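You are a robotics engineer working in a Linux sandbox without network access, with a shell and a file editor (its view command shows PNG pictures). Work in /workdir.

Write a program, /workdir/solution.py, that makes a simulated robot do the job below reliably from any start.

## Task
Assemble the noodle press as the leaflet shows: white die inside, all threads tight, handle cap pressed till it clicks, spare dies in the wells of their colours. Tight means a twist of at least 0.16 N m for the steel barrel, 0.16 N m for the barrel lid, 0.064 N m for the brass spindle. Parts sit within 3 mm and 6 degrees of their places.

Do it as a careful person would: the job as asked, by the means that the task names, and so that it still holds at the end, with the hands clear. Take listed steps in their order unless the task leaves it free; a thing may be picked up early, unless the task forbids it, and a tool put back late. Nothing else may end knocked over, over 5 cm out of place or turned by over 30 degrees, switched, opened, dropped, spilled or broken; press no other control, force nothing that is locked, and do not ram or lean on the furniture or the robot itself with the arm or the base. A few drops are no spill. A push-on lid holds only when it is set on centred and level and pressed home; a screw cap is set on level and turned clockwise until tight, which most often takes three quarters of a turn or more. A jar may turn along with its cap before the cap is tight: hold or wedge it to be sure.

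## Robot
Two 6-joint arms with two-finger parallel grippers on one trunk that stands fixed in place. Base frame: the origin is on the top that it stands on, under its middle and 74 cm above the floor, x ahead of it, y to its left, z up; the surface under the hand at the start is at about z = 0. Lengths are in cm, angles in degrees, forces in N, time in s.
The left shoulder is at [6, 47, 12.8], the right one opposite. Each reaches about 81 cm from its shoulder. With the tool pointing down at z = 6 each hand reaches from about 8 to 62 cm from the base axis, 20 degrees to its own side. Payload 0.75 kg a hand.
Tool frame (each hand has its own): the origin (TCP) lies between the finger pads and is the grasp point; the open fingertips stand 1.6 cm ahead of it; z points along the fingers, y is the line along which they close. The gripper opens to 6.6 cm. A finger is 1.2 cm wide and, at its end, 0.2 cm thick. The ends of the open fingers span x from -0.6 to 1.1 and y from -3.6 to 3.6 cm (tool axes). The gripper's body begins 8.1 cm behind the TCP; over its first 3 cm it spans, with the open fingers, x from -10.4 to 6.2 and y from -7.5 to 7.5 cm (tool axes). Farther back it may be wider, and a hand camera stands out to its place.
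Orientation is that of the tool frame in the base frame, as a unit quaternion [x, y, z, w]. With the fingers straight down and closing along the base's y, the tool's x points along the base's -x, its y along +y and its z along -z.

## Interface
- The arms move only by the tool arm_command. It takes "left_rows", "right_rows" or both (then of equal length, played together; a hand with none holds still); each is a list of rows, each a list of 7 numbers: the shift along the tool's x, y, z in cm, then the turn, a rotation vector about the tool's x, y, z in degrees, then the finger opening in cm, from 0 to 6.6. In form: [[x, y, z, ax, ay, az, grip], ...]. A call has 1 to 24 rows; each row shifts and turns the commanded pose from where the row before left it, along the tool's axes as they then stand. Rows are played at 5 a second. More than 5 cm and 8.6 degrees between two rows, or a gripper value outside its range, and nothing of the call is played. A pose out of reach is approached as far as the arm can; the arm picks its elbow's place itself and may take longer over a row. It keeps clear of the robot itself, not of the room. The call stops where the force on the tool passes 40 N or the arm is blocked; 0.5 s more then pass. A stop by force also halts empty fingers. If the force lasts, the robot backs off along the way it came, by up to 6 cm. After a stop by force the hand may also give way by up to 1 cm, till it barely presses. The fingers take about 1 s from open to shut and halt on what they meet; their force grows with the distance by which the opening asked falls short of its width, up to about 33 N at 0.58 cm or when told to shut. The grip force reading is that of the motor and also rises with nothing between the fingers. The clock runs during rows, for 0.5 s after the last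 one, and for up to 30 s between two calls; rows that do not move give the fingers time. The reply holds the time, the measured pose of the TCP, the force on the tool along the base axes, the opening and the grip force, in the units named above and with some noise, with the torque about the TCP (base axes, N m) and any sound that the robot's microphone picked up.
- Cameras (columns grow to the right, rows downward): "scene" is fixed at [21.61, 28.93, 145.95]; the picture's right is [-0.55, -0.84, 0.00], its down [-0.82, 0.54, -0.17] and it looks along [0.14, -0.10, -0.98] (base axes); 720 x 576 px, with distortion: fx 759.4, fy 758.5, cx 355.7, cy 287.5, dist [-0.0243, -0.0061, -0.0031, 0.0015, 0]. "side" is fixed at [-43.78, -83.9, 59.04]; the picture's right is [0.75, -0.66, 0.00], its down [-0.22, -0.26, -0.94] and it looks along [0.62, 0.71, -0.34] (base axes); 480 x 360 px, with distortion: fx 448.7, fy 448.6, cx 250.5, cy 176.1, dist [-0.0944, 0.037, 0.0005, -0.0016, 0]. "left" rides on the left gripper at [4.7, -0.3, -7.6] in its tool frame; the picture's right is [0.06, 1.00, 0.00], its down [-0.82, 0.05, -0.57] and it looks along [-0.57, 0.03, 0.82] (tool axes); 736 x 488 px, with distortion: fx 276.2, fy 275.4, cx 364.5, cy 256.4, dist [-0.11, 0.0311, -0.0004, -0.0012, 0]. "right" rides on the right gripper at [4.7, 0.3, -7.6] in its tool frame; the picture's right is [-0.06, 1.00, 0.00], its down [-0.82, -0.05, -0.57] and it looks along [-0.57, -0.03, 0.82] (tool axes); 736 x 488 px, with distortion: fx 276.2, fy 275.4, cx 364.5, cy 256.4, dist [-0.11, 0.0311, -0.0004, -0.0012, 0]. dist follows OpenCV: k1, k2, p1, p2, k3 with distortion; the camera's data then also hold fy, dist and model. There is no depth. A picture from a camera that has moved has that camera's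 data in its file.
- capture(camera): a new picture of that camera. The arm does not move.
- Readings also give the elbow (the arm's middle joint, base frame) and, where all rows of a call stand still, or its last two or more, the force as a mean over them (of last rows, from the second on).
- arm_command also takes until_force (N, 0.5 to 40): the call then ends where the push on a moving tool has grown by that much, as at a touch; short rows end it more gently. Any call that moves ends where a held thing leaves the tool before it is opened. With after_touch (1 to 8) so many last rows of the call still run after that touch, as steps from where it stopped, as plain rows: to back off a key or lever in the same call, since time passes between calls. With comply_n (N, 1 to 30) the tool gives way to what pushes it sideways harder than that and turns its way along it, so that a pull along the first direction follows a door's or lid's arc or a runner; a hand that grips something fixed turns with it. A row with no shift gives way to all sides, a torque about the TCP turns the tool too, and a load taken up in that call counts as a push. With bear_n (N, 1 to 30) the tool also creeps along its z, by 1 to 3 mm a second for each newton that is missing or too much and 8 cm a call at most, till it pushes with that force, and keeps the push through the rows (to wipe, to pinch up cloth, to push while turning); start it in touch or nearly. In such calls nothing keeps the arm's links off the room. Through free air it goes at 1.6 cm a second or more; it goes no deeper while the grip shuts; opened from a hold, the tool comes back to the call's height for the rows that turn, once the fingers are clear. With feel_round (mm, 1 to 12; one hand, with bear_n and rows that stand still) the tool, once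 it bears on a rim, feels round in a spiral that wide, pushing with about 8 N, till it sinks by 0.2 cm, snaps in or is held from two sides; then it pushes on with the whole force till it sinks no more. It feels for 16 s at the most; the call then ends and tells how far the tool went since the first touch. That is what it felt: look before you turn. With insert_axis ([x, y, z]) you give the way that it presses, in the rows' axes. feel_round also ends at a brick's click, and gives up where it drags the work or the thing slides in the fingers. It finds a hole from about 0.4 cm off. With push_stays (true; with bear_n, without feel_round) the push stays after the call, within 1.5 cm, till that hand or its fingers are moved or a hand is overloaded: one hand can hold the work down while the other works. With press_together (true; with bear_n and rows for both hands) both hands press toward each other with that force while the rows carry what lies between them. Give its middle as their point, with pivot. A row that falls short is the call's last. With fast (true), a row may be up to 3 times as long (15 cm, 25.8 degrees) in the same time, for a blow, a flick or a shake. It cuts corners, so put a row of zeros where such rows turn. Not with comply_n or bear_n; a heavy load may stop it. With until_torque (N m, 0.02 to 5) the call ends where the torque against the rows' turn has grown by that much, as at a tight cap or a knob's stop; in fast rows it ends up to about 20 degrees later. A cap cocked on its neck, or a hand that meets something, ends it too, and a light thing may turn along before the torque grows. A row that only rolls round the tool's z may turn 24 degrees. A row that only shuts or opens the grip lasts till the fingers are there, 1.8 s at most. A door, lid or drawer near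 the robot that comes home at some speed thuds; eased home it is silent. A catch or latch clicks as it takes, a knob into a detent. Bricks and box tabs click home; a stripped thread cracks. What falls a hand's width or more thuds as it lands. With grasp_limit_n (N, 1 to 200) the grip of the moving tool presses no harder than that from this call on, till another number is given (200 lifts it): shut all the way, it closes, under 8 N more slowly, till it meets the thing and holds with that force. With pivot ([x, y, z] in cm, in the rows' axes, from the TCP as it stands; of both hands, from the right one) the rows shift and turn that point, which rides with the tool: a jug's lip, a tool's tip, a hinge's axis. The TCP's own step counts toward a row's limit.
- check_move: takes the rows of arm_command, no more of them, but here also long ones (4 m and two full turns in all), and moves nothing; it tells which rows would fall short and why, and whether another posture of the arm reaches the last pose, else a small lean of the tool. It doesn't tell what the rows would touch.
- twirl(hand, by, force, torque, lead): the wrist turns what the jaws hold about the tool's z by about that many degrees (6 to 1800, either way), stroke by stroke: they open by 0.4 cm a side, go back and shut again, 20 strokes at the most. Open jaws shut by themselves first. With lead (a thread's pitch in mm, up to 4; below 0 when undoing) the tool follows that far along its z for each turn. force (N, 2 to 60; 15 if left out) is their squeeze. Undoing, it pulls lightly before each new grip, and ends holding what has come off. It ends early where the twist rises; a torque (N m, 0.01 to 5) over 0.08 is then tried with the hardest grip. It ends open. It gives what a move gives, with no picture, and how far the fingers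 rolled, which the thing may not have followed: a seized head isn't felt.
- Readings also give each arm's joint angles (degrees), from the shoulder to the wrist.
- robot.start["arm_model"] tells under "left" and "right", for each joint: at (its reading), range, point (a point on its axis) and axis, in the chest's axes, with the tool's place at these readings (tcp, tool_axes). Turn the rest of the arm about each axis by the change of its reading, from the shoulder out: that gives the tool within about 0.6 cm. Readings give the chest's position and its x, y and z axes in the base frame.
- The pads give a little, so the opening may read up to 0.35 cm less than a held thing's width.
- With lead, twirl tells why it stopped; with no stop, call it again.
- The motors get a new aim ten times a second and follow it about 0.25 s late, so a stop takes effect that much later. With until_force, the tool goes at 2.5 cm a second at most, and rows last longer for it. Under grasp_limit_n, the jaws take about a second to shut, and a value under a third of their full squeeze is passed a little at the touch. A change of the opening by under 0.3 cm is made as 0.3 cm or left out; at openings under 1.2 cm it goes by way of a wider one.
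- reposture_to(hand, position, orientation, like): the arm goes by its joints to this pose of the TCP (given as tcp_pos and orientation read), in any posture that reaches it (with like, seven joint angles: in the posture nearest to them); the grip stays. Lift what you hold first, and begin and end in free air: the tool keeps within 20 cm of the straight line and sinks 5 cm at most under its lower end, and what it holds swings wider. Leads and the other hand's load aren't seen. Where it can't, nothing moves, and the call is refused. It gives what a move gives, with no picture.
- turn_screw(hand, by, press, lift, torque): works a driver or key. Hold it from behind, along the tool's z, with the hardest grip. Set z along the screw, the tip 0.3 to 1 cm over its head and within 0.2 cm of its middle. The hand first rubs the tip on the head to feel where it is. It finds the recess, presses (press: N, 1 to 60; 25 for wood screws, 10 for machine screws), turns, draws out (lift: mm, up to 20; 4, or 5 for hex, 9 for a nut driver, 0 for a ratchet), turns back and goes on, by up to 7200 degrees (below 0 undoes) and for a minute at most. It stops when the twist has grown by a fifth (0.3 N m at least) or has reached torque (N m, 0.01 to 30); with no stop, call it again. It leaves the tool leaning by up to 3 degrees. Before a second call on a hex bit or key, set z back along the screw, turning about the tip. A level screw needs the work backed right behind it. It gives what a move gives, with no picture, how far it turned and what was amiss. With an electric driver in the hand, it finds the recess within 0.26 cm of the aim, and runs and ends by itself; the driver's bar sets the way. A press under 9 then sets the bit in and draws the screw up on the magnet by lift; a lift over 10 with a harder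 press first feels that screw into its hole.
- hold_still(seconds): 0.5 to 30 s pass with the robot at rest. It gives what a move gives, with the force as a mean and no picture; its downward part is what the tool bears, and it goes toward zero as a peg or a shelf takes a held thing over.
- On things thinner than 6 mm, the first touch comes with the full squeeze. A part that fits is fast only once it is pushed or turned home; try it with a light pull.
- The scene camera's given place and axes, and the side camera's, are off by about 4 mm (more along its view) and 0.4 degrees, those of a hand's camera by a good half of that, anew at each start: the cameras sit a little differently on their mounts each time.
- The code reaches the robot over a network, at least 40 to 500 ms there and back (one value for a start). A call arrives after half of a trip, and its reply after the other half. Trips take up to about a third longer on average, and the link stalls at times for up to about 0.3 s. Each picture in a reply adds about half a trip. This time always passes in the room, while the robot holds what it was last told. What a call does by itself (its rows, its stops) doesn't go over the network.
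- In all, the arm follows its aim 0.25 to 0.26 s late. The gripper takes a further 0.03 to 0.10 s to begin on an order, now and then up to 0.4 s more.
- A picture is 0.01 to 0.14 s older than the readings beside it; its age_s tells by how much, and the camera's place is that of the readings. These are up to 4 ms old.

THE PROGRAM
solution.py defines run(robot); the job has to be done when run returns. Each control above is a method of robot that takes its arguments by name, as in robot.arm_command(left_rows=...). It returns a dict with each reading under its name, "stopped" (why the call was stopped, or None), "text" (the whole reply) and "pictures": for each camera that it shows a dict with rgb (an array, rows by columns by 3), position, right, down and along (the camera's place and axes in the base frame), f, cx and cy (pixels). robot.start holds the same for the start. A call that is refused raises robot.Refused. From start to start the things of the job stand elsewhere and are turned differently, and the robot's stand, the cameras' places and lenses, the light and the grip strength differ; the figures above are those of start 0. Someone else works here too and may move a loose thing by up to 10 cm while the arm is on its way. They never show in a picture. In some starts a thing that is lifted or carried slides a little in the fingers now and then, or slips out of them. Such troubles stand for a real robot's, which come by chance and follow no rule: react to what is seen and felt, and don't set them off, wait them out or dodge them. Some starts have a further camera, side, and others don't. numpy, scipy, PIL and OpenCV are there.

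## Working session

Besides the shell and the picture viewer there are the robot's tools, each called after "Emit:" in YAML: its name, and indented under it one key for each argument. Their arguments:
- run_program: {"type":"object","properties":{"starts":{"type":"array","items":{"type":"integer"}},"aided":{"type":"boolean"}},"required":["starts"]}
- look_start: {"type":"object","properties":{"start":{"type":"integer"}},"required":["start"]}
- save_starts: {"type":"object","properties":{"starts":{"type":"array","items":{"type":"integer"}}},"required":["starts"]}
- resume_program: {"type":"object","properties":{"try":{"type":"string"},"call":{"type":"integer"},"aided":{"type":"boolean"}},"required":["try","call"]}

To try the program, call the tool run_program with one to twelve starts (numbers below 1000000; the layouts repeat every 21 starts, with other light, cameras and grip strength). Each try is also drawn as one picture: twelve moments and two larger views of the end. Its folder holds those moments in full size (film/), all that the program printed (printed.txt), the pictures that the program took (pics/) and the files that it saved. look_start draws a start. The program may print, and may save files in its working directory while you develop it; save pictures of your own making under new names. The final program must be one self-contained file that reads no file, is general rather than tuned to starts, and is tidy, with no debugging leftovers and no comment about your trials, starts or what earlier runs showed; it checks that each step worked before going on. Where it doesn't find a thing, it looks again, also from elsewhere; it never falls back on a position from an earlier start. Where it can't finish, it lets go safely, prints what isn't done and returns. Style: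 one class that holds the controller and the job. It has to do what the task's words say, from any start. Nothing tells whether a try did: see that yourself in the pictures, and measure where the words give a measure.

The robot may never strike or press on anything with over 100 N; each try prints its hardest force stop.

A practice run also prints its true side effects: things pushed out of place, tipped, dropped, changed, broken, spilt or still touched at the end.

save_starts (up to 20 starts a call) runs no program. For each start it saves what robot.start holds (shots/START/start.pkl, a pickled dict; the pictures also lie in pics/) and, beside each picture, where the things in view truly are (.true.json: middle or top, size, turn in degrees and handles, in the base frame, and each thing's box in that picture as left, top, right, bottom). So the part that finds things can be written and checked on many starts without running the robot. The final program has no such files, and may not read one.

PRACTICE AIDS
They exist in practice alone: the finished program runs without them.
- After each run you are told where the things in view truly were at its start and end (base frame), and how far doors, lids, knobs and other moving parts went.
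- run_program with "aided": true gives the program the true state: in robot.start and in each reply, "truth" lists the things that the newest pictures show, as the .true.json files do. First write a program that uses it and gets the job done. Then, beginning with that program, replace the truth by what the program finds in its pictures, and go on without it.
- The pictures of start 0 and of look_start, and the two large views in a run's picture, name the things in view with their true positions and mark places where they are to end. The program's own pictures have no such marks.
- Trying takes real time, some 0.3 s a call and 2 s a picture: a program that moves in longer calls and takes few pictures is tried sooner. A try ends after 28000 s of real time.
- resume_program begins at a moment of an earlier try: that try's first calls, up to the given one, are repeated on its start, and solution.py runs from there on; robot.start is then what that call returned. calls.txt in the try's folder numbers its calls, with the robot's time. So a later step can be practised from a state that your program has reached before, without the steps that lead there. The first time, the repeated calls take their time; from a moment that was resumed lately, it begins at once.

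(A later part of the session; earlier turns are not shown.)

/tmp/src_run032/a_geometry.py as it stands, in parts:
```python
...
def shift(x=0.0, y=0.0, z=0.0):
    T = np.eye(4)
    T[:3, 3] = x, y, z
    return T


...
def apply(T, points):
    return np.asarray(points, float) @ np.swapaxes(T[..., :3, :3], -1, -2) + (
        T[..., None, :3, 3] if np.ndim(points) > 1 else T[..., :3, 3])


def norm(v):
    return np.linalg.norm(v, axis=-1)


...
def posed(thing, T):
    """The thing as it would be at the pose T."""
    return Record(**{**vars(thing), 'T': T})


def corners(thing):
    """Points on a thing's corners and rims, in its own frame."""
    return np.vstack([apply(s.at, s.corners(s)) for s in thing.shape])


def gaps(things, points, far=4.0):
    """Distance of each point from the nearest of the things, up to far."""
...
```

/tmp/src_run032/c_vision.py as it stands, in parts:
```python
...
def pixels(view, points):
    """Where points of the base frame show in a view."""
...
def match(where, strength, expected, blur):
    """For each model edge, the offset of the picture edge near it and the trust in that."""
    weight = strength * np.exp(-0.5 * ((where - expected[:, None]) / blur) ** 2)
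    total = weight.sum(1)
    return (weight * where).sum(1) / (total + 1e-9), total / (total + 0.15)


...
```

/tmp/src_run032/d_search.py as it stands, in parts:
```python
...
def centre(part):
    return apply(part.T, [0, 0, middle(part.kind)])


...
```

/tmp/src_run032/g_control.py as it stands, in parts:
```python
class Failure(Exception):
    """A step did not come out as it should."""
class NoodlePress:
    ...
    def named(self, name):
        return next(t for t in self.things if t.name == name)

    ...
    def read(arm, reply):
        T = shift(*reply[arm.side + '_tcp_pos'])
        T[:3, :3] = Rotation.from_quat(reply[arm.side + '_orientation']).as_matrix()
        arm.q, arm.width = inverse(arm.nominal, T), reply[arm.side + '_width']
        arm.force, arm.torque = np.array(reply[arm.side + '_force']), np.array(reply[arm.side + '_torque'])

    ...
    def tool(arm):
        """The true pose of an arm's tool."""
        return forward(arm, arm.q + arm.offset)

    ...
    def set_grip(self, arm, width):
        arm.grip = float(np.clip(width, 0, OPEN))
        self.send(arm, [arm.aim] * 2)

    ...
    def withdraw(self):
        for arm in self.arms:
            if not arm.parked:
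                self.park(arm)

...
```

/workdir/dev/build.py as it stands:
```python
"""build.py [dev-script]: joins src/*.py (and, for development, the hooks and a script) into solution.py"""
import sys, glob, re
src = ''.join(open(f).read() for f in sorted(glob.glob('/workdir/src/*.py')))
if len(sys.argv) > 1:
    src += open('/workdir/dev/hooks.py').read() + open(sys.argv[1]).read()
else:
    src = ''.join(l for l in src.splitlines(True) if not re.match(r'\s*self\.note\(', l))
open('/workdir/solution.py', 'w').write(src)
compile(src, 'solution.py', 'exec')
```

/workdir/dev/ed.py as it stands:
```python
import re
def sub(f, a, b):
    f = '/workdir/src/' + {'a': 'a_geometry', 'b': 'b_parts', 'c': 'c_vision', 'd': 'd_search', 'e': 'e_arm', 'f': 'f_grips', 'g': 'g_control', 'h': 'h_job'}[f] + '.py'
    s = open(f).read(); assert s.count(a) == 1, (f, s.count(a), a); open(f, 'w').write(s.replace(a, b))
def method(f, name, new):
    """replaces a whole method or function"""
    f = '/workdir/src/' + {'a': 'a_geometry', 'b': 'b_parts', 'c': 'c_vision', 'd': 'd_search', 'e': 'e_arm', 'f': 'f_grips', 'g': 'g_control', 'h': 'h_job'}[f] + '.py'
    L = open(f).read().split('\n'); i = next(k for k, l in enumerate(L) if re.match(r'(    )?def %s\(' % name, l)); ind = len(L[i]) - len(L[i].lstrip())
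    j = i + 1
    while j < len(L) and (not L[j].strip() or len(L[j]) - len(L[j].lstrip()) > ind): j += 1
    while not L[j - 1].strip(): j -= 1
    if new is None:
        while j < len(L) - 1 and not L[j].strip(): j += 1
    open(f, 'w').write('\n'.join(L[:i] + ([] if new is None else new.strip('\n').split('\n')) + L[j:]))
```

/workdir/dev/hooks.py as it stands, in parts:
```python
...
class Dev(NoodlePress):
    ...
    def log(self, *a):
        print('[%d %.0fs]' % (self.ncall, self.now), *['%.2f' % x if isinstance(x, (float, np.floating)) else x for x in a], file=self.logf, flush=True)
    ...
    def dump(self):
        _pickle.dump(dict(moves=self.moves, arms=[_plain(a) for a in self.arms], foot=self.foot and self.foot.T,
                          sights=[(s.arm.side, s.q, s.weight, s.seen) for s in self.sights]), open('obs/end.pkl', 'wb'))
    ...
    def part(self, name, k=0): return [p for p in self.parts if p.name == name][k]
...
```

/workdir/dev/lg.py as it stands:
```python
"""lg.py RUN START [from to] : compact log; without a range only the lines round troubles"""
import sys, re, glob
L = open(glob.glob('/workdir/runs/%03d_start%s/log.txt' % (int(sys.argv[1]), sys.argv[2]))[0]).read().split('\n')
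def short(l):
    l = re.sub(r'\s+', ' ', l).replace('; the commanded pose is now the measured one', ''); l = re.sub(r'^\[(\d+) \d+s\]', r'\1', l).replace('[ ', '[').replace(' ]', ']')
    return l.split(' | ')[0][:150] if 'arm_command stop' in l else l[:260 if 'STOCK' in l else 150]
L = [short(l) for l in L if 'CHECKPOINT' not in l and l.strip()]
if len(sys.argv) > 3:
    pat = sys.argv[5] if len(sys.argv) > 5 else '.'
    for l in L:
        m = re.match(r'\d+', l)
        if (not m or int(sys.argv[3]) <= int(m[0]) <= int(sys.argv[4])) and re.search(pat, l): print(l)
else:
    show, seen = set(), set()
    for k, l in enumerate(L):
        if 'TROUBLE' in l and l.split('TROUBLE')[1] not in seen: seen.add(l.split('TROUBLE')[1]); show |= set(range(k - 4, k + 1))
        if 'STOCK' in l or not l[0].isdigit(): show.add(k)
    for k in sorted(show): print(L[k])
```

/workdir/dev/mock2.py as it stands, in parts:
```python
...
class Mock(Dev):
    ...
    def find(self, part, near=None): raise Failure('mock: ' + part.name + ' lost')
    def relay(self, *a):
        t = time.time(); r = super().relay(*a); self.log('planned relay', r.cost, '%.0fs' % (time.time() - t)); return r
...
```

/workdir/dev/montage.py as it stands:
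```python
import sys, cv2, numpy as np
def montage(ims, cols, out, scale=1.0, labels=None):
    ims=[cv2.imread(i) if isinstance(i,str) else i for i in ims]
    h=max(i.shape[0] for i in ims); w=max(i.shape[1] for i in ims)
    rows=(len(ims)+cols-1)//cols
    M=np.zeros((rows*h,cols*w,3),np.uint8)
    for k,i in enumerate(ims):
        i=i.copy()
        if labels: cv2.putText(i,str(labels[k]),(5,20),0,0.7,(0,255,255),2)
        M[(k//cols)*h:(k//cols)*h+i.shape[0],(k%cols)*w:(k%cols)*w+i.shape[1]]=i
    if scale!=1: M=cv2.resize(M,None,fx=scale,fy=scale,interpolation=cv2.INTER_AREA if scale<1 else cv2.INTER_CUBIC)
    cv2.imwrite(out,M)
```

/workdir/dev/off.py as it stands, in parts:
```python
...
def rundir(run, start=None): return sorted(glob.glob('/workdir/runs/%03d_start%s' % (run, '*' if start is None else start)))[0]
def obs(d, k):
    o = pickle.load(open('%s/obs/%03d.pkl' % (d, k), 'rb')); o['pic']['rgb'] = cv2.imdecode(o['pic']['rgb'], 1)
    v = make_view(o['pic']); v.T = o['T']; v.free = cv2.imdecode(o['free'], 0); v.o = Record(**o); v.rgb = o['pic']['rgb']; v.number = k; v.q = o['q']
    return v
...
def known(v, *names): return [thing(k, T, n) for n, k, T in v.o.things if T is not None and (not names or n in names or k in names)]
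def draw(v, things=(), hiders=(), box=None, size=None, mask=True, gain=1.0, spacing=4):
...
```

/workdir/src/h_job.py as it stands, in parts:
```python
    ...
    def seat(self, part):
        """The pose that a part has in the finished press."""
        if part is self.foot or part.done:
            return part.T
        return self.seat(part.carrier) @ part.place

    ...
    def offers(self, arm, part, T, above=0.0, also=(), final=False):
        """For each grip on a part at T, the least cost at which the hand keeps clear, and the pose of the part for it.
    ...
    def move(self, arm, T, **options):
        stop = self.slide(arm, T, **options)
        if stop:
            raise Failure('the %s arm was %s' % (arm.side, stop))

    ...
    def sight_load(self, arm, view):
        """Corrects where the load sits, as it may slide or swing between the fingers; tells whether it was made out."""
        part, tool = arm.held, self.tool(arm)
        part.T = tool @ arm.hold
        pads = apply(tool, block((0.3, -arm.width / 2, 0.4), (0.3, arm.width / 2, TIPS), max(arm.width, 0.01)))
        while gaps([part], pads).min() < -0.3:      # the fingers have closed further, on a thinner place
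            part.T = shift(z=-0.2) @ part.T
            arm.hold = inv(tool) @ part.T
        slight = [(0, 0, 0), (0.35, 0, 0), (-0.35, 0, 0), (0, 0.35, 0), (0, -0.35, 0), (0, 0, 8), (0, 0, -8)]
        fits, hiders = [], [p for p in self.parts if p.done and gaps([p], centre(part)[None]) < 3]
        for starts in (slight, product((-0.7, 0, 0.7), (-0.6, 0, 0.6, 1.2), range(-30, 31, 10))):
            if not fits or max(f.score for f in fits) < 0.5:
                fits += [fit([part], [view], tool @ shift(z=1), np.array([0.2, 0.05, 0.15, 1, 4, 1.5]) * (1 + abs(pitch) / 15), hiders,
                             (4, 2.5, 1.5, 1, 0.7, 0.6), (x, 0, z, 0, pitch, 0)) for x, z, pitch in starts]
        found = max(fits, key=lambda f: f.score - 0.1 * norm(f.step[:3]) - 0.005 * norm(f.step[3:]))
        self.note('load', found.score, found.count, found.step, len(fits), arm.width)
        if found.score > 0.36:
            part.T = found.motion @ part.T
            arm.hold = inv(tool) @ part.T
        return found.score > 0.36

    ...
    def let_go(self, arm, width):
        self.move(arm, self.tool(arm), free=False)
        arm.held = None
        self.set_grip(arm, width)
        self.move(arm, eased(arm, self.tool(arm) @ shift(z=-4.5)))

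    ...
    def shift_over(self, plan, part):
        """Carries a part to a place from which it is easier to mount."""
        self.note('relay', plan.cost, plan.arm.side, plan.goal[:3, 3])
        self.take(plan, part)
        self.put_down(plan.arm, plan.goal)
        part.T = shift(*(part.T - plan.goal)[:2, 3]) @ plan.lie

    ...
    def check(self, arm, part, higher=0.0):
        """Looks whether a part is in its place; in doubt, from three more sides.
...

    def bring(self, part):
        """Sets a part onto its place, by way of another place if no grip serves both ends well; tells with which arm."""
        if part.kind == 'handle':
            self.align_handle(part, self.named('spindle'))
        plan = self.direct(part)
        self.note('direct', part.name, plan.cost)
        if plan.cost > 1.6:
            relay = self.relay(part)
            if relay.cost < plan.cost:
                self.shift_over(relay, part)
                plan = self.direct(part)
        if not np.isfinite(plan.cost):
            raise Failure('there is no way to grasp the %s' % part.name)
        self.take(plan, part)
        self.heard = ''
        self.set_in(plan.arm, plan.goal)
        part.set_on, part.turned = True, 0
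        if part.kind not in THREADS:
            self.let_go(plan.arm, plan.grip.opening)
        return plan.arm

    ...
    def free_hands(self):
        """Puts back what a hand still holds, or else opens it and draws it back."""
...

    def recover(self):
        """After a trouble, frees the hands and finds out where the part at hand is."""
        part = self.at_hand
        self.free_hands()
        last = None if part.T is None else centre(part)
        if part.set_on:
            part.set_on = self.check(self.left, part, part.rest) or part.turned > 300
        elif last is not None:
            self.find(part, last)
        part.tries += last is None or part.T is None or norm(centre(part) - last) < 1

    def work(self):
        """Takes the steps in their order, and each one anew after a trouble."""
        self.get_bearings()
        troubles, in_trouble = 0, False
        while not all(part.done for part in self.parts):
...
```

```bash
cd /workdir/dev && python3 lg.py 32 12145 197 600 'find|askew|TROUBLE|direct|relay|RECOV|MOUNT|take|grip' | head -40; cat /workdir/runs/032_start12145/printed.txt | cut -c1-200 | head -40; cat /workdir/src/d_search.py | sed -n 1,176p
```

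```text
197 find pillar 11 0.42 False
197 find pillar 11 0.48 False
260 find pillar 28 0.42 False
260 find pillar 28 0.48 False
321 find pillar 27 0.42 False
321 find pillar 27 0.48 False
321 TROUBLE the pillar is not to be found
321 RECOVER
322 MOUNT pillar
339 find pillar 6 0.42 False
339 find pillar 6 0.48 False
366 find pillar 10 0.42 False
366 find pillar 10 0.48 False
429 find pillar 28 0.47 (array([31.51, 19.92, 3.35]), np.float64(0.9095303400745139))
429 direct pillar 0.88
432 take pillar left lean 14.09 0.21 81 [0.22 -0.07 -0.02 -0.9 0.35 -0.05]
432 TROUBLE the pillar is not where it was
432 RECOVER
443 find pillar 5 0.42 False
443 find pillar 5 0.48 False
458 find pillar 7 0.62 (array([37.04, 6.09, 3.6]), np.float64(88.64834972284612))
458 MOUNT pillar
458 direct pillar inf
458 TROUBLE there is no way to grasp the pillar
458 RECOVER
470 find pillar 5 0.65 (array([37.05, 6.08, 3.5]), np.float64(89.35567546045971))
470 MOUNT pillar
470 direct pillar inf
470 TROUBLE there is no way to grasp the pillar
470 RECOVER
481 find pillar 5 0.67 (array([37.04, 6.08, 3.49]), np.float64(88.83750988240895))
481 MOUNT pillar
481 direct pillar inf
481 TROUBLE there is no way to grasp the pillar
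481 RECOVER
493 find pillar 5 0.42 False
493 find pillar 5 0.65 (array([37.04, 6.08, 3.5]), np.float64(89.08734125295943))
493 MOUNT pillar
493 direct pillar inf
493 TROUBLE there is no way to grasp the pillar
Trouble: the pillar does not sit in its place.
Trouble: the pillar is not to be found.
Trouble: the pillar is not where it was.
Trouble: there is no way to grasp the pillar.
Trouble: there is no way to grasp the pillar.
Trouble: there is no way to grasp the pillar.
Trouble: there is no way to grasp the pillar.
Giving up: there is no way to grasp the pillar.
Not done: pillar, pillar, bridge, white die, barrel, piston, lid, spindle, handle, cap, red die, green die, yellow die.
real 1532 robot 1406 calls 495


# ---------------------------------------------------------------- finding parts

CELL, LAYER = 0.2, 0.4


def edge_volume(views, low, high, top):
    """For each height, how well the views agree on a level edge at each place, and its direction."""
    grid = np.stack(np.meshgrid(np.arange(low[0], high[0], CELL), np.arange(low[1], high[1], CELL), [0.0],
                                indexing='ij'), -1)[:, :, 0]
    heights = np.arange(0, top, LAYER)
    field = np.zeros((len(heights), 2, *grid.shape[:2]), np.float32)
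    weights = np.full((len(heights), 1, *grid.shape[:2]), 0.4, np.float32)
    for view in views:
        useful = np.argwhere(worth(view, grid[::5, ::5]) > 0) * 5
        if not len(useful):
            continue
        rows, columns = (slice(max(a - 15, 0), b + 15) for a, b in zip(useful.min(0), useful.max(0)))
        patch, image = grid[rows, columns], cv2.GaussianBlur(view.image, (0, 0), 0.8)
        way = view.T[:3, 3] - patch
        weight = np.clip((48 - norm(way)) / 18, 0, 1) * np.clip((unit(way)[..., 2] - 0.5) / 0.3, 0, 1)
        for k, z in enumerate(heights):
            uv = pixels(view, patch + [0, 0, z])
            seen = weight * cv2.erode(np.uint8(shown(view, uv)), np.ones((3, 3)))
            field[k, :, rows, columns] += edge_field(sample(image, uv)).transpose(2, 0, 1) * seen
            weights[k, 0, rows, columns] += seen
    return Record(grid=grid, field=field / weights)


def stance_scores(volume, part):
    """How well the part, shifted to each cell of the volume, matches the edges there."""
    eye = np.array([0.1, 0.2, 300])
    points, ways, off = edges(part, eye, 0.7 if part.kind in ('bowl', 'bridge') else 0.45)
    keep = ~hidden([part], off, eye) & (norm(ways[:, :2]) > 0.6)
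    size = volume.grid.shape[:2]
    scores = np.zeros(size, np.float32)
    cells = np.round(points[keep] / [CELL, CELL, LAYER]).astype(int)
    for (i, j, k), (c, s) in zip(cells, unit(ways[keep, :2])):
        if 0 <= k < len(volume.field):
            here = tuple(slice(max(-d, 0), max(n - max(d, 0), 0)) for d, n in zip((i, j), size))
            there = tuple(slice(max(d, 0), max(n + min(d, 0), 0)) for d, n in zip((i, j), size))
            scores[here] += np.float32(c * c - s * s) * volume.field[k, 0][there]
            scores[here] -= np.float32(2 * c * s) * volume.field[k, 1][there]
    return scores / max(len(cells), 1)


def stances(kind, board_yaw, fallen):
    """The ways in which a part may be turned as it lies about: flat or propped on the board's edge, unless it has fallen."""
    if fallen:
        return [rz(a) @ ry(lean) for lean in {'bowl': (0, 15), 'bridge': (0, 15, 30)}.get(kind, (0, 20, 45, 70, 90, 115))
                for a in range(0, 360, 15 if lean else 360 if kind in ROUND else 10)]
    if kind in ('bridge', 'handle'):
        return [rz(a) for a in range(0, 180, 6)]
    if kind == 'pillar':
        return [rz(0), *(rz(a) @ ry(90) for a in range(0, 180, 12))]
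    if kind == 'spindle':
        return [rz(a) @ ry(90) for a in range(0, 360, 12)]
    if kind in ('die', 'piston', 'lid', 'barrel'):
        return [rz(0), *(rz(board_yaw + a) @ ry(lean) for a in range(0, 360, 90) for lean in (17, 30))]
    return [rz(0)]


def resting(part, height):
    """The part's pose when it is lowered onto a level at that height."""
    return shift(z=height - apply(part.T, corners(part))[:, 2].min()) @ part.T


def explain(volume, known):
    """Takes the edges of a known thing out of the volume."""
    near = norm(volume.grid[..., :2] - centre(known)[:2]) < norm(corners(known)).max() + 1
    for k, layer in enumerate(volume.field):
        layer[:, near] *= np.min([gaps([known], volume.grid[near] + [0, 0, k * LAYER + dz], 1) for dz in (-0.6, 0, 0.6)], 0) > 0.3


def without(view, known):
    """A copy of the view that is blind along the edges of known things."""
    view = Record(**{**vars(view), 'free': view.free.copy()})
    for u, v in outline(view, known, spacing=2.5)[1].round().astype(int).tolist():
        cv2.circle(view.free, (u, v), 2, 0, -1)
    return view


def candidates(volume, kind, turns, levels, count):
    """Places where a part best matches the volume, each with its likeliest poses.

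    levels are pairs of a height on which the part may rest and the cells where it may do so.
    """
    levels = [(height, cells) for height, cells in levels if cells.any()]
    poses, scores, heights, found = [], [], [], []
    for R in turns if levels else ():
        poses.append(resting(thing(kind, R @ shift(z=-middle(kind))), 0))
        stack = [stance_scores(volume, thing(kind, shift(z=height) @ poses[-1])) * cells for height, cells in levels]
        scores.append(np.max(stack, 0).ravel())
        heights.append(np.argmax(stack, 0).astype(np.uint8).ravel())
    scores, grid = np.array(scores), volume.grid.reshape(-1, 3)
    best = scores.max(0, initial=0)
    while len(found) < count and best.max() > 0.06:
        near = np.flatnonzero(norm(grid - grid[best.argmax()]) < 1.6)
        cells = near[scores[:, near].argmax(1)]
        found.append([shift(*grid[cells[k], :2], levels[heights[k][cells[k]]][0]) @ poses[k]
                      for k in np.argsort(-scores[:, near].max(1))[:4]])
        best[near] = -1
    return found


def locate(part, poses, views, known):
    """Fits of a part to the views: from these poses on, and then from the best so far, tipped each way."""
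    if part.kind == 'handle':
        poses = [poses[0] @ about((0, 0, 0.6), rx(roll)) for roll in (0, 45, 90, -45)]
    if part.kind == 'spindle':
        poses = [*poses, about(centre(posed(part, poses[0])), rz(180)) @ poses[0]]
    fits, best = [], 0.33
    while poses:
        T = poses.pop(0)
        point = centre(posed(part, T))
        found = fit([posed(part, T)], best_views(views, point), shift(*point), [0.4, 0.4, 0.4, 10, 10, 10], known)
        fits.append(Record(score=found.score * (found.count > 25), T=levelled(part.kind, found.motion @ T)))
        lead = max(fits, key=lambda f: f.score)
        if lead.score < 0.25:
            break
        if not poses and best + 0.02 < lead.score < 0.76:
            best, point = lead.score, centre(posed(part, lead.T))
            poses = [about(point, turn(axis, angle)) @ lead.T for axis, angle in product(range(3), (-14, 14))]
    return fits


def has_tint(part, views, hiders):
    """Whether a part at its pose shows its own colour in the views."""
    red, green, blue = colour(part, views, hiders) + 1
    chroma = np.log([red / blue, green / red])
    if part.tint in GREYS:
        return norm(chroma) < GREYS[part.tint] and (part.tint != 'black' or green < 115)
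    return norm(chroma) > 0.3 and HUES[part.tint][0] < heading(chroma) < HUES[part.tint][1]


@cache
def middle(kind):
    return corners(thing(kind))[:, 2].max() / 2


def centre(part):
    return apply(part.T, [0, 0, middle(part.kind)])


def levelled(kind, T):
    """The same pose of a round part, turned about its own axis till its y is level."""
    if kind not in ROUND:
        return T @ about((0, 0, 0.6), rx(180)) if kind == 'handle' and tilt(T) > 90 else T
    if kind == 'pillar' and tilt(T) > 90:
        T = T @ about((0, 0, middle(kind)), rx(180))
    return shift(*T[:3, 3]) @ rz(heading(T[:3, 2]) if tilt(T) > 1e-3 else 0) @ ry(tilt(T))


def best_views(views, point, count=6):
    values = np.array([(worth(view, point[None]) + worth(view, point[None], 0))[0] / norm(view.T[:3, 3] - point) for view in views])
    return [views[k] for k in np.argsort(-values)[:count] if values[k] > 0]


def colour(part, views, hiders=()):
    """The median colour of a part's upward faces."""
    points, ways = [], np.arange(0, 360, 20)
    for s in part.shape[:1]:
        for a, b, normal in zip(s.a[s.real], s.b[s.real], s.normal[s.real]):
            for share in (np.arange(int(norm(b - a) / 0.3)) + 0.5) / max(int(norm(b - a) / 0.3), 1):
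                r, z = a + share * (b - a) + 0.03 * normal
                ring = part.T @ s.at @ rz(ways)
                points.append(apply(ring, [r, 0, z])[ring[:, 2, :3] @ [normal[0], 0, normal[1]] > 0.5])
    points, colours = np.vstack(points), [np.zeros((0, 3))]
    for view in views:
        uv = pixels(view, points)
        keep = shown(view, uv) & ~hidden([part, *hiders], points, view.T[:3, 3])
        if keep.any():
            colours.append(sample(view.image, uv[keep][None])[0])
    colours = np.vstack(colours)
    return np.median(colours, 0) if len(colours) else np.zeros(3)
```

```bash
cd /workdir/dev && cat > /tmp/e1.py <<'EOF'
from ed import *
sub('h', "while gaps([part], pads).min() < -0.3: ", "while gaps([part], pads).min() < -0.38:")
sub('h', """        self.move(arm, self.tool(arm), free=False)
        arm.held = None
        self.set_grip(arm, width)""", """        arm.held = None
        self.set_grip(arm, width)""")
sub('h', '''    def bring(self, part):
''', '''    def lies_open(self, part):
        """Whether a part can be taken up without undoing a later step."""
        return part.T is not None and not (part.set_on and self.named('bridge').set_on)

    def make_room(self, part):
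        """Takes away the nearest other part that keeps the fingers from this one."""
        rim = apply(part.T, corners(part))
        others = [(gaps([p], rim).min(), p) for p in self.parts if p is not part and self.lies_open(p)]
        gap, other = min(others, key=lambda pair: pair[0], default=(np.inf, None))
        if gap < 3:
            plan = self.relay(other, [posed(other, shift(z=0.01) @ other.T)])
            if np.isfinite(plan.cost):
                self.at_hand, other.set_on, other.done = other, False, False
                self.shift_over(plan, other)
                self.at_hand = part

    def bring(self, part):
''')
sub('h', """        if not np.isfinite(plan.cost):
            raise Failure('there is no way to grasp""", """        if not np.isfinite(plan.cost):
            self.make_room(part)
            raise Failure('there is no way to grasp""")
EOF
PYTHONPATH=.:$PYTHONPATH python3 /tmp/e1.py; grep -n "def gaps" -A22 ../src/a_geometry.py; sed -n 1,40p mock2.py
```

```text
244:def gaps(things, points, far=4.0):
245-    """Distance of each point from the nearest of the things, up to far."""
246-    flat = points.reshape(-1, 3)
247-    gap = np.full(len(flat), float(far))
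248-    for thing in things:
249-        for s in thing.shape:
250-            centre = apply(thing.T @ s.at, s.centre)
251-            near = np.flatnonzero(((flat - centre) ** 2).sum(1) < (s.radius + far) ** 2)
252-            if len(near):
253-                gap[near] = np.minimum(gap[near], s.gap(s, apply(s.back @ inv(thing.T), flat[near])))
254-    return gap.reshape(points.shape[:-1])
255-
256-
257-def hidden(things, points, eye):
258-    """Which points lie behind any of the things, as seen from eye."""
259-    out = np.zeros(len(points), bool)
260-    way = eye - points
261-    length = (way * way).sum(1)
262-    for thing in things:
263-        for s in thing.shape:
264-            to_centre = apply(thing.T @ s.at, s.centre) - points
265-            share = np.clip((to_centre * way).sum(1) / length, 0, 1)
266-            near = np.flatnonzero((norm(share[:, None] * way - to_centre) < s.radius) & ~out)
"""mock2.py layouts... : the whole job against a perfect, contact-free fake robot, with the parts where real runs found them"""
exec(open("/workdir/dev/off.py").read())
import os
def layout(s):
    f = '/workdir/out/layout%d.pkl' % s
    if not os.path.exists(f):
        if s in (5, 9, 13):
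            old = _In(open(rundir(10, s) + '/ck_stock2.pkl', 'rb')).load(); L = [(t.name, t.T) for t in old['things']]
        else:
            d = rundir(9, s); E = end(d); arms = {a.side: a for a in E['arms']}; V = [v for v in allobs(d) if v.o.tag in ('cal', 'survey')]
            for a in arms.values(): a.root = shift(*a.shoulder)
            for v in V: v.T = NoodlePress.camera(arms[v.o.side], v.q)
            n = NoodlePress(Record(start=pickle.load(open(f'/workdir/shots/{s}/start.pkl', 'rb')))); n.foot.T = E['foot']; n.board.T = T = n.foot.T @ shift(-7.2, .3, -n.foot.T[2, 3])
            n.board.T = fit([n.board], V, T, [1, 1, 1e-3, 1e-3, 1e-3, 2], [n.foot], (10, 6, 4, 2, 1)).motion @ T; n.room = surroundings(n.board.T)
            n.search([t for kind in PLAINEST_FIRST for t in n.things if t.kind == kind], V, *WORK_AREA); L = [(t.name, t.T) for t in n.things]
        pickle.dump(L, open(f, 'wb'))
    return pickle.load(open(f, 'rb'))
class Fake:
    Refused = ValueError
    def __init__(self, s): self.start = pickle.load(open(f'/workdir/shots/{s}/start.pkl', 'rb')); self.t = 0; self.heard = None
    def bind(self, d): self.d = d; self.aim = {a.side: a.aim.copy() for a in d.arms}; self.w = {a.side: a.width for a in d.arms}
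    def reply(self):
        r = {'time': self.t, 'stopped': None, 'text': 'ok'}
        for a in self.d.arms:
            q = inverse(a.nominal, self.aim[a.side]); T = forward(a.nominal, q - trail(q, 0)); s = a.side
            r.update({s + '_tcp_pos': T[:3, 3], s + '_orientation': Rotation.from_matrix(T[:3, :3]).as_quat(), s + '_width': self.w[s], s + '_force': np.zeros(3), s + '_torque': np.zeros(3)})
        return r
    def arm_command(self, **kw):
        for s in ('left', 'right'):
            for row in kw.get(s + '_rows', []): self.aim[s] = self.aim[s] @ nudge(row[:6]); self.w[s] = row[6] or self.width; self.t += 0.2
        self.t += 0.7; return self.reply()
class Mock(Dev):
    def get_bearings(self):
        L = list(layout(self.s))
        for t in self.things:
            k = next((k for k, (n, T) in enumerate(L) if n == t.name), None)
            if k is not None: t.T, t.score = L.pop(k)[1], 0.7
        self.room, self.unseen = surroundings(self.board.T), []
        for a in self.arms: self.park(a)
        globals()['fit'] = lambda *a, **k: Record(motion=np.eye(4), step=np.zeros(6), score=0.8, count=200)
```

```bash
cd /workdir/dev && cat > /tmp/e2.py <<'EOF'
from ed import *
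sub('h', "plan = self.relay(other, [posed(other, shift(z=0.01) @ other.T)])", "plan = self.relay(other)")
method('h', 'recover', '''
    def recover(self):
        """After a trouble, frees the hands, looks whether what stands loose still does, and finds the part at hand."""
        part = self.at_hand
        self.free_hands()
        for loose in [p for p in self.parts if p.done and self.lies_open(p)]:
            loose.done = False
            loose.done = loose.set_on = self.check(self.left, loose)
        last = None if part.T is None else centre(part)
        if part.set_on:
            part.set_on = self.check(self.left, part, part.rest) or part.turned > 300
        if last is not None and not part.set_on and (part.T is None or norm(centre(part) - last) == 0):
            self.find(part, last)
        part.tries += last is None or part.T is None or norm(centre(part) - last) < 1
''')
EOF
echo not applied yet; sed -n 40,80p mock2.py; grep -n "def fit" -A48 ../src/c_vision.py
```

```text
not applied yet
        globals()['fit'] = lambda *a, **k: Record(motion=np.eye(4), step=np.zeros(6), score=0.8, count=200)
    def look(self, arm): return Record(T=self.camera(arm, arm.q))
    def close_on(self, arm, part, grip): self.robot._r.width = grip.width; return super().close_on(arm, part, grip)
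    def stroke(self, arm, part):
        a, _ = super().stroke(arm, part); part.total = getattr(part, 'total', 0) + a; return a, part.total >= 360 * THREADS[part.kind][1] + 20
    def press_home(self, arm, cap):
        self.robot._r.width = 0
        try: super().press_home(arm, cap)
        except Failure: self.heard = 'snap'
    def find(self, part, near=None): raise Failure('mock: ' + part.name + ' lost')
    def relay(self, *a):
        t = time.time(); r = super().relay(*a); self.log('planned relay', r.cost, '%.0fs' % (time.time() - t)); return r
_fit = fit; _trail = trail
def trail(q, play): return _trail(q, 0)
for s in map(int, sys.argv[1:]):
    fit = _fit; layout(s); os.makedirs('/tmp/mock%d' % s, exist_ok=True); os.chdir('/tmp/mock%d' % s)
    f = Fake(s); d = Mock(f); f.bind(d); d.s = s; t = time.time(); d.assemble(); print(s, 'cpu %.0f robot %.0f calls %d' % (time.time() - t, d.now, d.ncall))
85:def fit(things, views, frame, spread, hiders=(), blurs=(4, 2.5, 1.5, 1, 0.7), start=np.zeros(6)):
86-    """Moves things as one till their edges lie on those of the views.
87-
88-    spread tells how far they may be off, as a shift and a turn in frame.  The result holds the
89-    motion, the share of edges that were matched, their count and the fit's information matrix.
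90-    """
91-    prior = np.diag(1 / np.array(spread, float) ** 2)
92-    step, axes = np.array(start, float), frame[:3, :3]
93-    for blur in blurs:
94-        motion = frame @ nudge(step) @ inv(frame)
95-        moved = [posed(t, motion @ t.T) for t in things]
96-        rows = []
97-        for view in views:
98-            points, uv, normals = outline(view, moved, hiders)
99-            if len(points):
100-                slope = np.stack([((pixels(view, points + 1e-3 * a) - uv) * normals).sum(1) for a in axes.T], 1) / 1e-3
101-                lever = apply(inv(frame), points) - step[:3]
102-                rows.append((np.hstack([slope, np.radians(np.cross(lever, slope))]),
103-                             *edge_peaks(view, uv, normals, int(2.5 * blur + 1))))
104-        if not rows:
105-            return Record(motion=np.eye(4), step=step, score=0, count=0, information=prior)
106-        slopes, where, strength = (np.vstack(column) for column in zip(*rows))
107-        change = np.zeros(6)
108-        for _ in range(6):
109-            offset, trust = match(where, strength, slopes @ change, blur)
110-            weighted = slopes.T * trust / (2 * blur) ** 2
111-            change = np.linalg.solve(weighted @ slopes + prior, weighted @ offset - prior @ step)
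112-        step = step + change
113-    trust = match(where, strength, slopes @ change, 0.8)[1]
114-    return Record(motion=frame @ nudge(step) @ inv(frame), step=step, score=trust.mean(), count=len(trust),
115-                  information=weighted @ slopes + prior)
116-
117-
118-def edge_field(image):
119-    """Per pixel, the direction of the edge through it (doubled, as a vector) times its clearness."""
120-    gx, gy = (cv2.Sobel(image, cv2.CV_32F, *order, scale=0.125) for order in ((1, 0), (0, 1)))
121-    field = np.stack([(gx * gx - gy * gy).mean(2), (2 * gx * gy).mean(2)], -1)
122-    return field / ((gx * gx + gy * gy).mean(2) + (2 + 0.03 * image.mean(2)) ** 2)[..., None]
123-
124-
125-def aim_view(view, things, reach):
126-    """Turns a view whose direction is up to reach pixels off, so that it meets the things' edges."""
127-    field = cv2.GaussianBlur(edge_field(view.image) * view.free[..., None], (0, 0), 2)
128-    field = np.pad(field, ((reach, reach), (reach, reach), (0, 0)))
129-    best = -np.inf
130-    for roll in np.arange(-8, 8.1, 2):
131-        _, uv, normals = outline(posed(view, view.T @ rz(roll)), things, spacing=6)
132-        votes = np.zeros((2 * reach + 1, 2 * reach + 1), np.float32)
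133-        for (u, v), (c, s) in zip(uv.round().astype(int), normals):
```

```bash
cd /workdir/dev && cat > /tmp/v1.py <<'EOF'
from off import *
rd=rundir(32,12145)
import re
L=open(rd+'/log.txt').read().split('\n')
ids=[(int(re.match(r'\[(\d+)',l)[1]),int(l.split()[-1])) for l in L if ' view ' in l]
sel=[n for c,n in ids if 153<c<=169]+[n for c,n in ids if 443<c<=458][:3]
ims=[]
for n in sel:
    v=obs(rd,n); b=known(v,'bowl'); uv=pixels(v,np.array([[37.0,6.0,3.5]]))[0]
    ims.append(draw(v,b,box=(*uv,130),size=320,mask=False,spacing=8))
cv2.imwrite('/workdir/out/m.png',np.vstack([np.hstack(ims[k:k+3]) for k in (0,3,6)]))
EOF
PYTHONPATH=.:$PYTHONPATH python3 /tmp/v1.py
```

```text
(no output)
```

View /workdir/out/m.png

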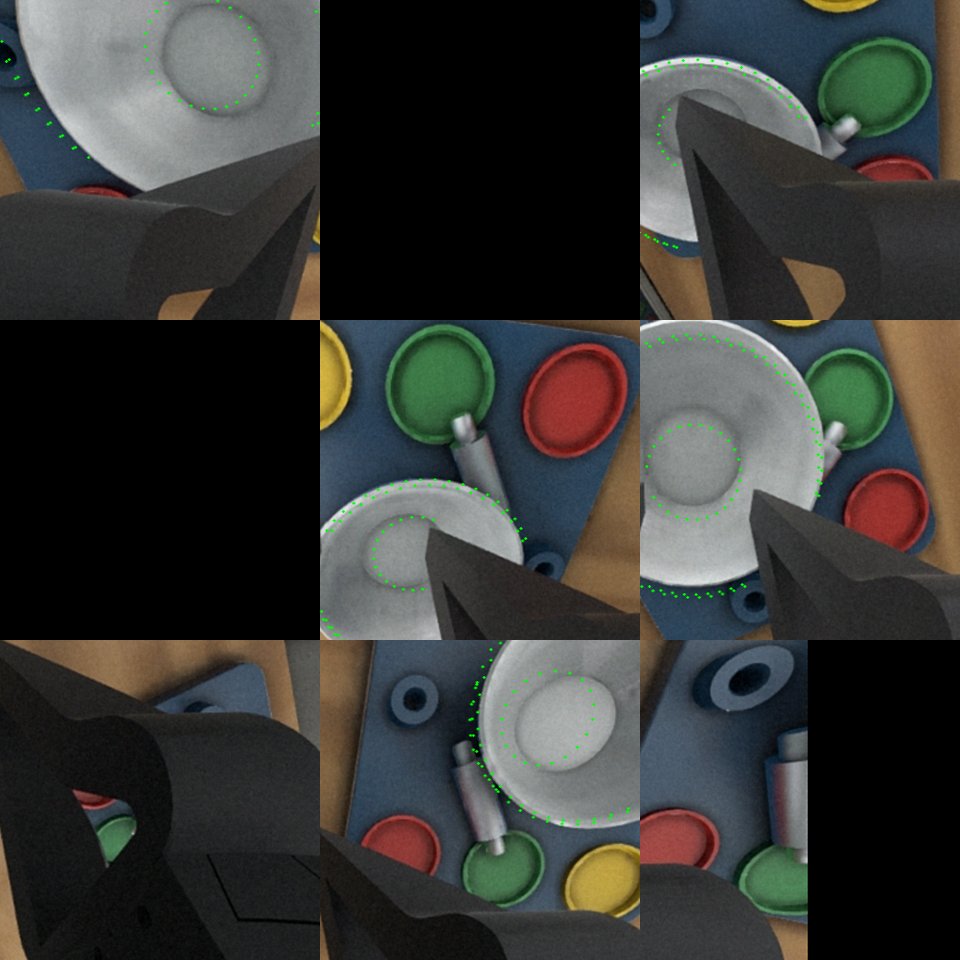

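```bash
cd /workdir/dev && cat > /tmp/e2.py <<'EOF'
from ed import *
sub('h', """            self.make_room(part)
            raise Failure('there is no way to grasp""", """            raise Failure('there is no way to grasp""")
method('h', 'make_room', None)
method('h', 'lies_open', None)
method('h', 'recover', '''
    def loose_parts(self):
        """The parts that can be taken up without undoing a later step."""
        return [p for p in self.parts if p.T is not None and not (p.set_on and self.named('bridge').set_on)]

    def make_room(self, part):
        """Takes away the nearest loose part if it keeps the fingers from this one."""
        rim = apply(part.T, corners(part))
        near = [p for p in self.loose_parts() if p is not part and gaps([p], rim).min() < 3]
        if near and all(np.isinf(self.offers(arm, part, part.T)[0]).all() for arm in self.arms):
            other = min(near, key=lambda p: gaps([p], rim).min())
            plan = self.relay(other)
            if np.isfinite(plan.cost):
                self.at_hand, other.set_on, other.done = other, False, False
                self.shift_over(plan, other)

    def recover(self):
        """After a trouble, frees the hands, looks whether what stands loose is still in place, and finds the part at hand."""
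        part = self.at_hand
        self.free_hands()
        for loose in [p for p in self.loose_parts() if p.done and not self.unseen]:
            loose.done = False
            loose.done = loose.set_on = self.check(self.left, loose)
        last = centre(posed(part, self.seat(part) if part.T is None else part.T))
        if part.set_on:
            part.set_on = self.check(self.left, part, part.rest) or part.turned > 300
        else:
            part.T = None
        if part.T is None:
            self.find(part, last)
        part.tries += norm(centre(part) - last) < 1
        if not part.set_on:
            self.make_room(part)
''')
EOF
PYTHONPATH=.:$PYTHONPATH python3 /tmp/e2.py; cat > x13.py <<'EOF'
def run(robot):
    d = Dev(robot, restore='/workdir/runs/032_start12145/ck_144.pkl'); d.tag = 'job'
    for p in d.parts[4:]: p.skip = True
    whole = d.parts
    def mount(part, real=d.mount):
        if getattr(part, 'skip', False): raise KeyboardInterrupt
        real(part)
    d.mount = mount
    try:
        try: d.recover()
        except Failure as t: d.log('TROUBLE', t)
        d.work()
    except KeyboardInterrupt: d.withdraw()
    except Exception: d.log(_tb.format_exc()); print('CRASH')
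    finally:
        d.dump(); print('real %.0f robot %.0f calls %d' % (_time.time() - d.t0, d.now, d.ncall))
EOF
python3 mock2.py 0 5 2>&1 | tail -5; cd .. && python3 dev/build.py dev/x13.py; sed -n 143,146p runs/032_start12145/calls.txt | cut -c1-150; ls runs | tail -3
```

```text
The press is assembled.
0 cpu 50 robot 1278 calls 504
The press is assembled.
5 cpu 37 robot 1528 calls 618
143 377.8 s arm_command
144 378.2 s capture
145 385.5 s arm_command
146 385.9 s capture
032_start7095
032_start8104
032_start9113
```

Emit:
resume_program:
  try: "032_start12145"
  call: 144

```text
start 12145: the program ran to its end; ended at 379 s after 0 calls; force stops 0; side effects: none; picture: runs/033_start12145/film.png
truly, at the start (base frame, cm): noodle bowl middle [43.0, 25.6, 3.3], turned -177.0 degrees; steel pillar middle [45.5, 43.4, 3.5], turned 84.0 degrees; steel pillar middle [29.7, 22.4, 4.7], turned -57.0 degrees; press bridge middle [40.5, 35.8, 2.1], turned 0.0 degrees; white noodle die middle [25.6, 35.2, 2.0], turned -74.0 degrees; red noodle die middle [36.7, -29.4, 2.0], turned -111.0 degrees; green noodle die middle [52.7, -17.8, 1.5], turned -109.0 degrees; yellow noodle die middle [28.3, -32.5, 2.0], turned -104.0 degrees; orange piston middle [16.2, 34.6, 2.6], turned -114.0 degrees; cross handle middle [46.9, -28.4, 1.8], turned -6.0 degrees; steel barrel middle [17.7, 18.0, 4.1], turned 98.0 degrees; barrel lid middle [32.5, -21.8, 2.4], turned 93.0 degrees; brass spindle middle [34.8, -14.3, 2.5], turned 88.0 degrees; handle cap middle [25.8, -25.2, 2.0], turned -87.0 degrees; press foot middle [39.1, 3.8, 2.6], turned -90.0 degrees; pastry board middle [34.5, 3.8, 1.7], turned -90.0 degrees
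truly, at the end (base frame, cm): noodle bowl middle [41.8, 3.2, 4.9], turned 60.0 degrees; steel pillar middle [45.5, 43.4, 3.5], turned 84.0 degrees; steel pillar middle [37.2, 6.6, 3.6], turned -75.0 degrees; press bridge middle [40.5, 35.8, 2.1], turned 0.0 degrees; white noodle die middle [25.6, 35.2, 2.0], turned -74.0 degrees; red noodle die middle [36.7, -29.4, 2.0], turned -111.0 degrees; green noodle die middle [52.7, -17.8, 1.5], turned -109.0 degrees; yellow noodle die middle [28.3, -32.5, 2.0], turned -104.0 degrees; orange piston middle [16.2, 34.6, 2.6], turned -115.0 degrees; cross handle middle [46.9, -28.4, 1.8], turned -6.0 degrees; steel barrel middle [17.7, 18.0, 4.1], turned 98.0 degrees; barrel lid middle [32.5, -21.8, 2.4], turned 93.0 degrees; brass spindle middle [34.8, -12.6, 2.5], turned 90.0 degrees; handle cap middle [25.8, -25.2, 2.0], turned -87.0 degrees; press foot middle [39.1, 3.8, 2.6], turned -90.0 degrees; pastry board middle [34.5, 3.8, 1.7], turned -90.0 degrees
CRASH
real 0 robot 378 calls 144
```

```bash
cd /workdir && tail -12 runs/033_start12145/log.txt
```

```text
[144 378s] Traceback (most recent call last):
  File "solution.py", line 1962, in run
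    try: d.recover()
         ~~~~~~~~~^^
  File "solution.py", line 1934, in recover
    self.save('%d' % self.ncall); self.log('RECOVER'); super().recover()
    ~~~~~~~~~^^^^^^^^^^^^^^^^^^^
  File "solution.py", line 1915, in save
    _Out(open('ck_%s.pkl' % name, 'wb')).dump(state); self.log('CHECKPOINT', name)
    ~~~~~~~~~~~~~~~~~~~~~~~~~~~~~~~~~~~~~~~~~^^^^^^^
AttributeError: Can't get local object 'run.<locals>.mount'
```

```bash
cd /workdir/dev && cat > x13.py <<'EOF'
class Short(Dev):
    def mount(self, part):
        if part.name == 'white die': raise KeyboardInterrupt
        super().mount(part)
def run(robot):
    d = Short(robot, restore='/workdir/runs/032_start12145/ck_144.pkl'); d.tag = 'job'
    try:
        try: d.recover()
        except Failure as t: d.log('TROUBLE', t)
        d.work()
    except KeyboardInterrupt: d.withdraw()
    except Exception: d.log(_tb.format_exc()); print('CRASH')
    finally:
        d.dump(); print('real %.0f robot %.0f calls %d' % (_time.time() - d.t0, d.now, d.ncall))
EOF
cd .. && python3 dev/build.py dev/x13.py
```

```text
(no output)
```

Emit:
resume_program:
  try: "032_start12145"
  call: 144

```text
start 12145: the program ran to its end; ended at 2572 s after 792 calls; force stops 0; side effects: none; picture: runs/034_start12145/film.png
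truly, at the start (base frame, cm): noodle bowl middle [43.0, 25.6, 3.3], turned -177.0 degrees; steel pillar middle [45.5, 43.4, 3.5], turned 84.0 degrees; steel pillar middle [29.7, 22.4, 4.7], turned -57.0 degrees; press bridge middle [40.5, 35.8, 2.1], turned 0.0 degrees; white noodle die middle [25.6, 35.2, 2.0], turned -74.0 degrees; red noodle die middle [36.7, -29.4, 2.0], turned -111.0 degrees; green noodle die middle [52.7, -17.8, 1.5], turned -109.0 degrees; yellow noodle die middle [28.3, -32.5, 2.0], turned -104.0 degrees; orange piston middle [16.2, 34.6, 2.6], turned -114.0 degrees; cross handle middle [46.9, -28.4, 1.8], turned -6.0 degrees; steel barrel middle [17.7, 18.0, 4.1], turned 98.0 degrees; barrel lid middle [32.5, -21.8, 2.4], turned 93.0 degrees; brass spindle middle [34.8, -14.3, 2.5], turned 88.0 degrees; handle cap middle [25.8, -25.2, 2.0], turned -87.0 degrees; press foot middle [39.1, 3.8, 2.6], turned -90.0 degrees; pastry board middle [34.5, 3.8, 1.7], turned -90.0 degrees
truly, at the end (base frame, cm): noodle bowl middle [42.1, 3.7, 4.7], turned 25.0 degrees; steel pillar middle [42.1, 11.3, 6.2], turned -98.0 degrees; steel pillar middle [42.1, -3.9, 6.2], turned -96.0 degrees; press bridge middle [42.1, 3.7, 9.3], turned -90.0 degrees; white noodle die middle [25.6, 35.2, 2.0], turned -74.0 degrees; red noodle die middle [36.7, -29.4, 2.0], turned -111.0 degrees; green noodle die middle [52.8, -17.8, 1.5], turned -109.0 degrees; yellow noodle die middle [28.3, -32.5, 2.0], turned -104.0 degrees; orange piston middle [16.2, 34.6, 2.6], turned -115.0 degrees; cross handle middle [46.9, -28.4, 1.8], turned -6.0 degrees; steel barrel middle [17.7, 18.0, 4.1], turned 98.0 degrees; barrel lid middle [32.5, -21.8, 2.4], turned 93.0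 degrees; brass spindle middle [34.7, -12.6, 2.5], turned 90.0 degrees; handle cap middle [25.8, -25.2, 2.0], turned -87.0 degrees; yellow t-shirt middle [31.6, -46.1, 1.2], its own corners (two of the hem, then the upper outer ends) [[19.1, -39.1, 0.2], [20.4, -38.7, 1.2], [29.2, -47.2, 1.6], [29.7, -48.8, 0.5]], the middle of its top edge [21.9, -53.3, 0.9], 25% lying open; noodle press leaflet middle [61.9, 33.8, 13.3], turned -90.0 degrees
Trouble: the pillar is not where it was.
Trouble: the pillar is not where it was.
Trouble: the pillar is not where it was.
Trouble: the pillar is not to be found.
Trouble: the pillar is not where it was.
real 2217 robot 2572 calls 936
```

```bash
cd /workdir/dev && python3 lg.py 34 12145 0 1000 'find|askew|TROUBLE|direct|relay|RECOV|MOUNT|take|grip|sits' | head -80
```

```text
144 RECOVER
146 sits bowl 0.82 174 0 [-0.14 -0.55 0.16 -5.28 1.77 -0.01]
152 sits bowl 0.78 705 0 [-0.23 -0.58 0.3 -5.67 2.71 0.02]
152 askew bowl 0.79 [-0.25 -0.79 0.31 -5.71 2.62 -0.55]
153 sits pillar 0.24 81 0 [0.23 -0.1 0.16 2.13 -3.82 -0.01]
160 sits pillar 0.20 267 0 [-0.14 0.22 -0.15 1.81 1.75 -0.01]
160 askew pillar 0.35 [0.05 -0.55 0.08 -16.37 8.12 0.09]
176 find pillar 6 0.42 False
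176 find pillar 6 0.48 False
205 find pillar 11 0.42 False
205 find pillar 11 0.48 False
268 find pillar 28 0.42 False
268 find pillar 28 0.48 False
328 find pillar 27 0.42 False
328 find pillar 27 0.77 (array([46.42, -30.59, 4.63]), np.float64(36.834684988596564))
328 MOUNT bowl
328 direct bowl 0.14
332 take bowl left lean 12.93 0.80 260 [-0.02 0. 0.01 0.23 -0.2 0.05]
337 grip bowl 0.06 [0.02 0.14 0.05 -0.28 0.1 0.09]
350 sits bowl 0.79 261 0 [0.08 -0.09 0.02 -0.19 -0.33 -0.]
350 MOUNT pillar
350 direct pillar inf
350 relay 1.25 right [26. -12. 1.2]
353 take pillar right lean 21.83 0.13 93 [0.02 0.16 -0. 0.23 0.18 0.6]
353 TROUBLE the pillar is not where it was
353 RECOVER
355 sits bowl 0 0 0 [0. 0. 0. 0. 0. 0.]
362 sits bowl 0.76 713 0 [0.08 -0.1 0.01 -0.04 -0.32 0.]
374 find pillar 5 0.42 False
374 find pillar 5 0.48 False
392 find pillar 8 0.42 False
392 find pillar 8 0.55 (array([45.46, -29.27, 5.5]), np.float64(18.48708812942398))
392 MOUNT pillar
392 direct pillar inf
392 relay 1.19 right [26. -12. 1.2]
394 take pillar right lean 18.49 0.11 95 [0.17 -0.39 0. -0.96 -0.56 -1.9]
394 TROUBLE the pillar is not where it was
394 RECOVER
396 sits bowl 0 0 0 [0. 0. 0. 0. 0. 0.]
403 sits bowl 0.75 708 0 [0.09 -0.1 0.01 -0.16 -0.37 0.02]
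415 find pillar 5 0.42 False
415 find pillar 5 0.48 False
432 find pillar 8 0.42 False
432 find pillar 8 0.48 False
496 find pillar 28 0.59 (array([31.41, 19.83, 4.87]), np.float64(2.985563990472772))
496 MOUNT pillar
496 direct pillar 0.43
500 take pillar left lean 12.01 0.22 96 [-0.18 -0.4 -0.03 1.52 0.01 -0.4]
500 TROUBLE the pillar is not where it was
500 RECOVER
502 sits bowl 0.75 128 0 [0.31 -0.22 -0.25 -0.13 -2.46 0.01]
508 sits bowl 0.74 742 0 [0.09 -0.1 0. -0.16 -0.6 0.06]
518 find pillar 5 0.42 False
518 find pillar 5 0.48 False
533 find pillar 7 0.42 False
533 find pillar 7 0.48 False
596 find pillar 28 0.42 False
596 find pillar 28 0.48 False
656 find pillar 27 0.42 False
656 find pillar 27 0.48 False
656 TROUBLE the pillar is not to be found
656 RECOVER
674 find pillar 6 0.42 False
674 find pillar 6 0.48 False
703 find pillar 11 0.42 False
703 find pillar 11 0.48 False
766 find pillar 28 0.59 (array([31.43, 19.82, 4.88]), np.float64(2.3715183022781887))
766 MOUNT pillar
766 direct pillar 0.79
769 take pillar left lean 27.63 0.16 99 [-0.08 -0.11 0.01 -0.68 0.48 0.11]
769 TROUBLE the pillar is not where it was
769 RECOVER
771 sits bowl 0.73 113 0 [0.17 -0.14 -0.1 -0.77 -1.67 0.]
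781 find pillar 5 0.42 False
781 find pillar 5 0.48 False
797 find pillar 8 0.65 (array([37.02, 6.2 , 3.59]), np.float64(89.18952773246467))
797 relay 0.98 left [41. 22.5 1.2]
799 take bowl left lean 18.00 0.80 259 [0.08 -0.08 0. -0.16 -0.24 -0.]
804 grip bowl 0.05 [0.03 0.03 -0.04 -0.16 0.05 -0.13]
819 relay 2.40 left [23. 0. 1.2]
```

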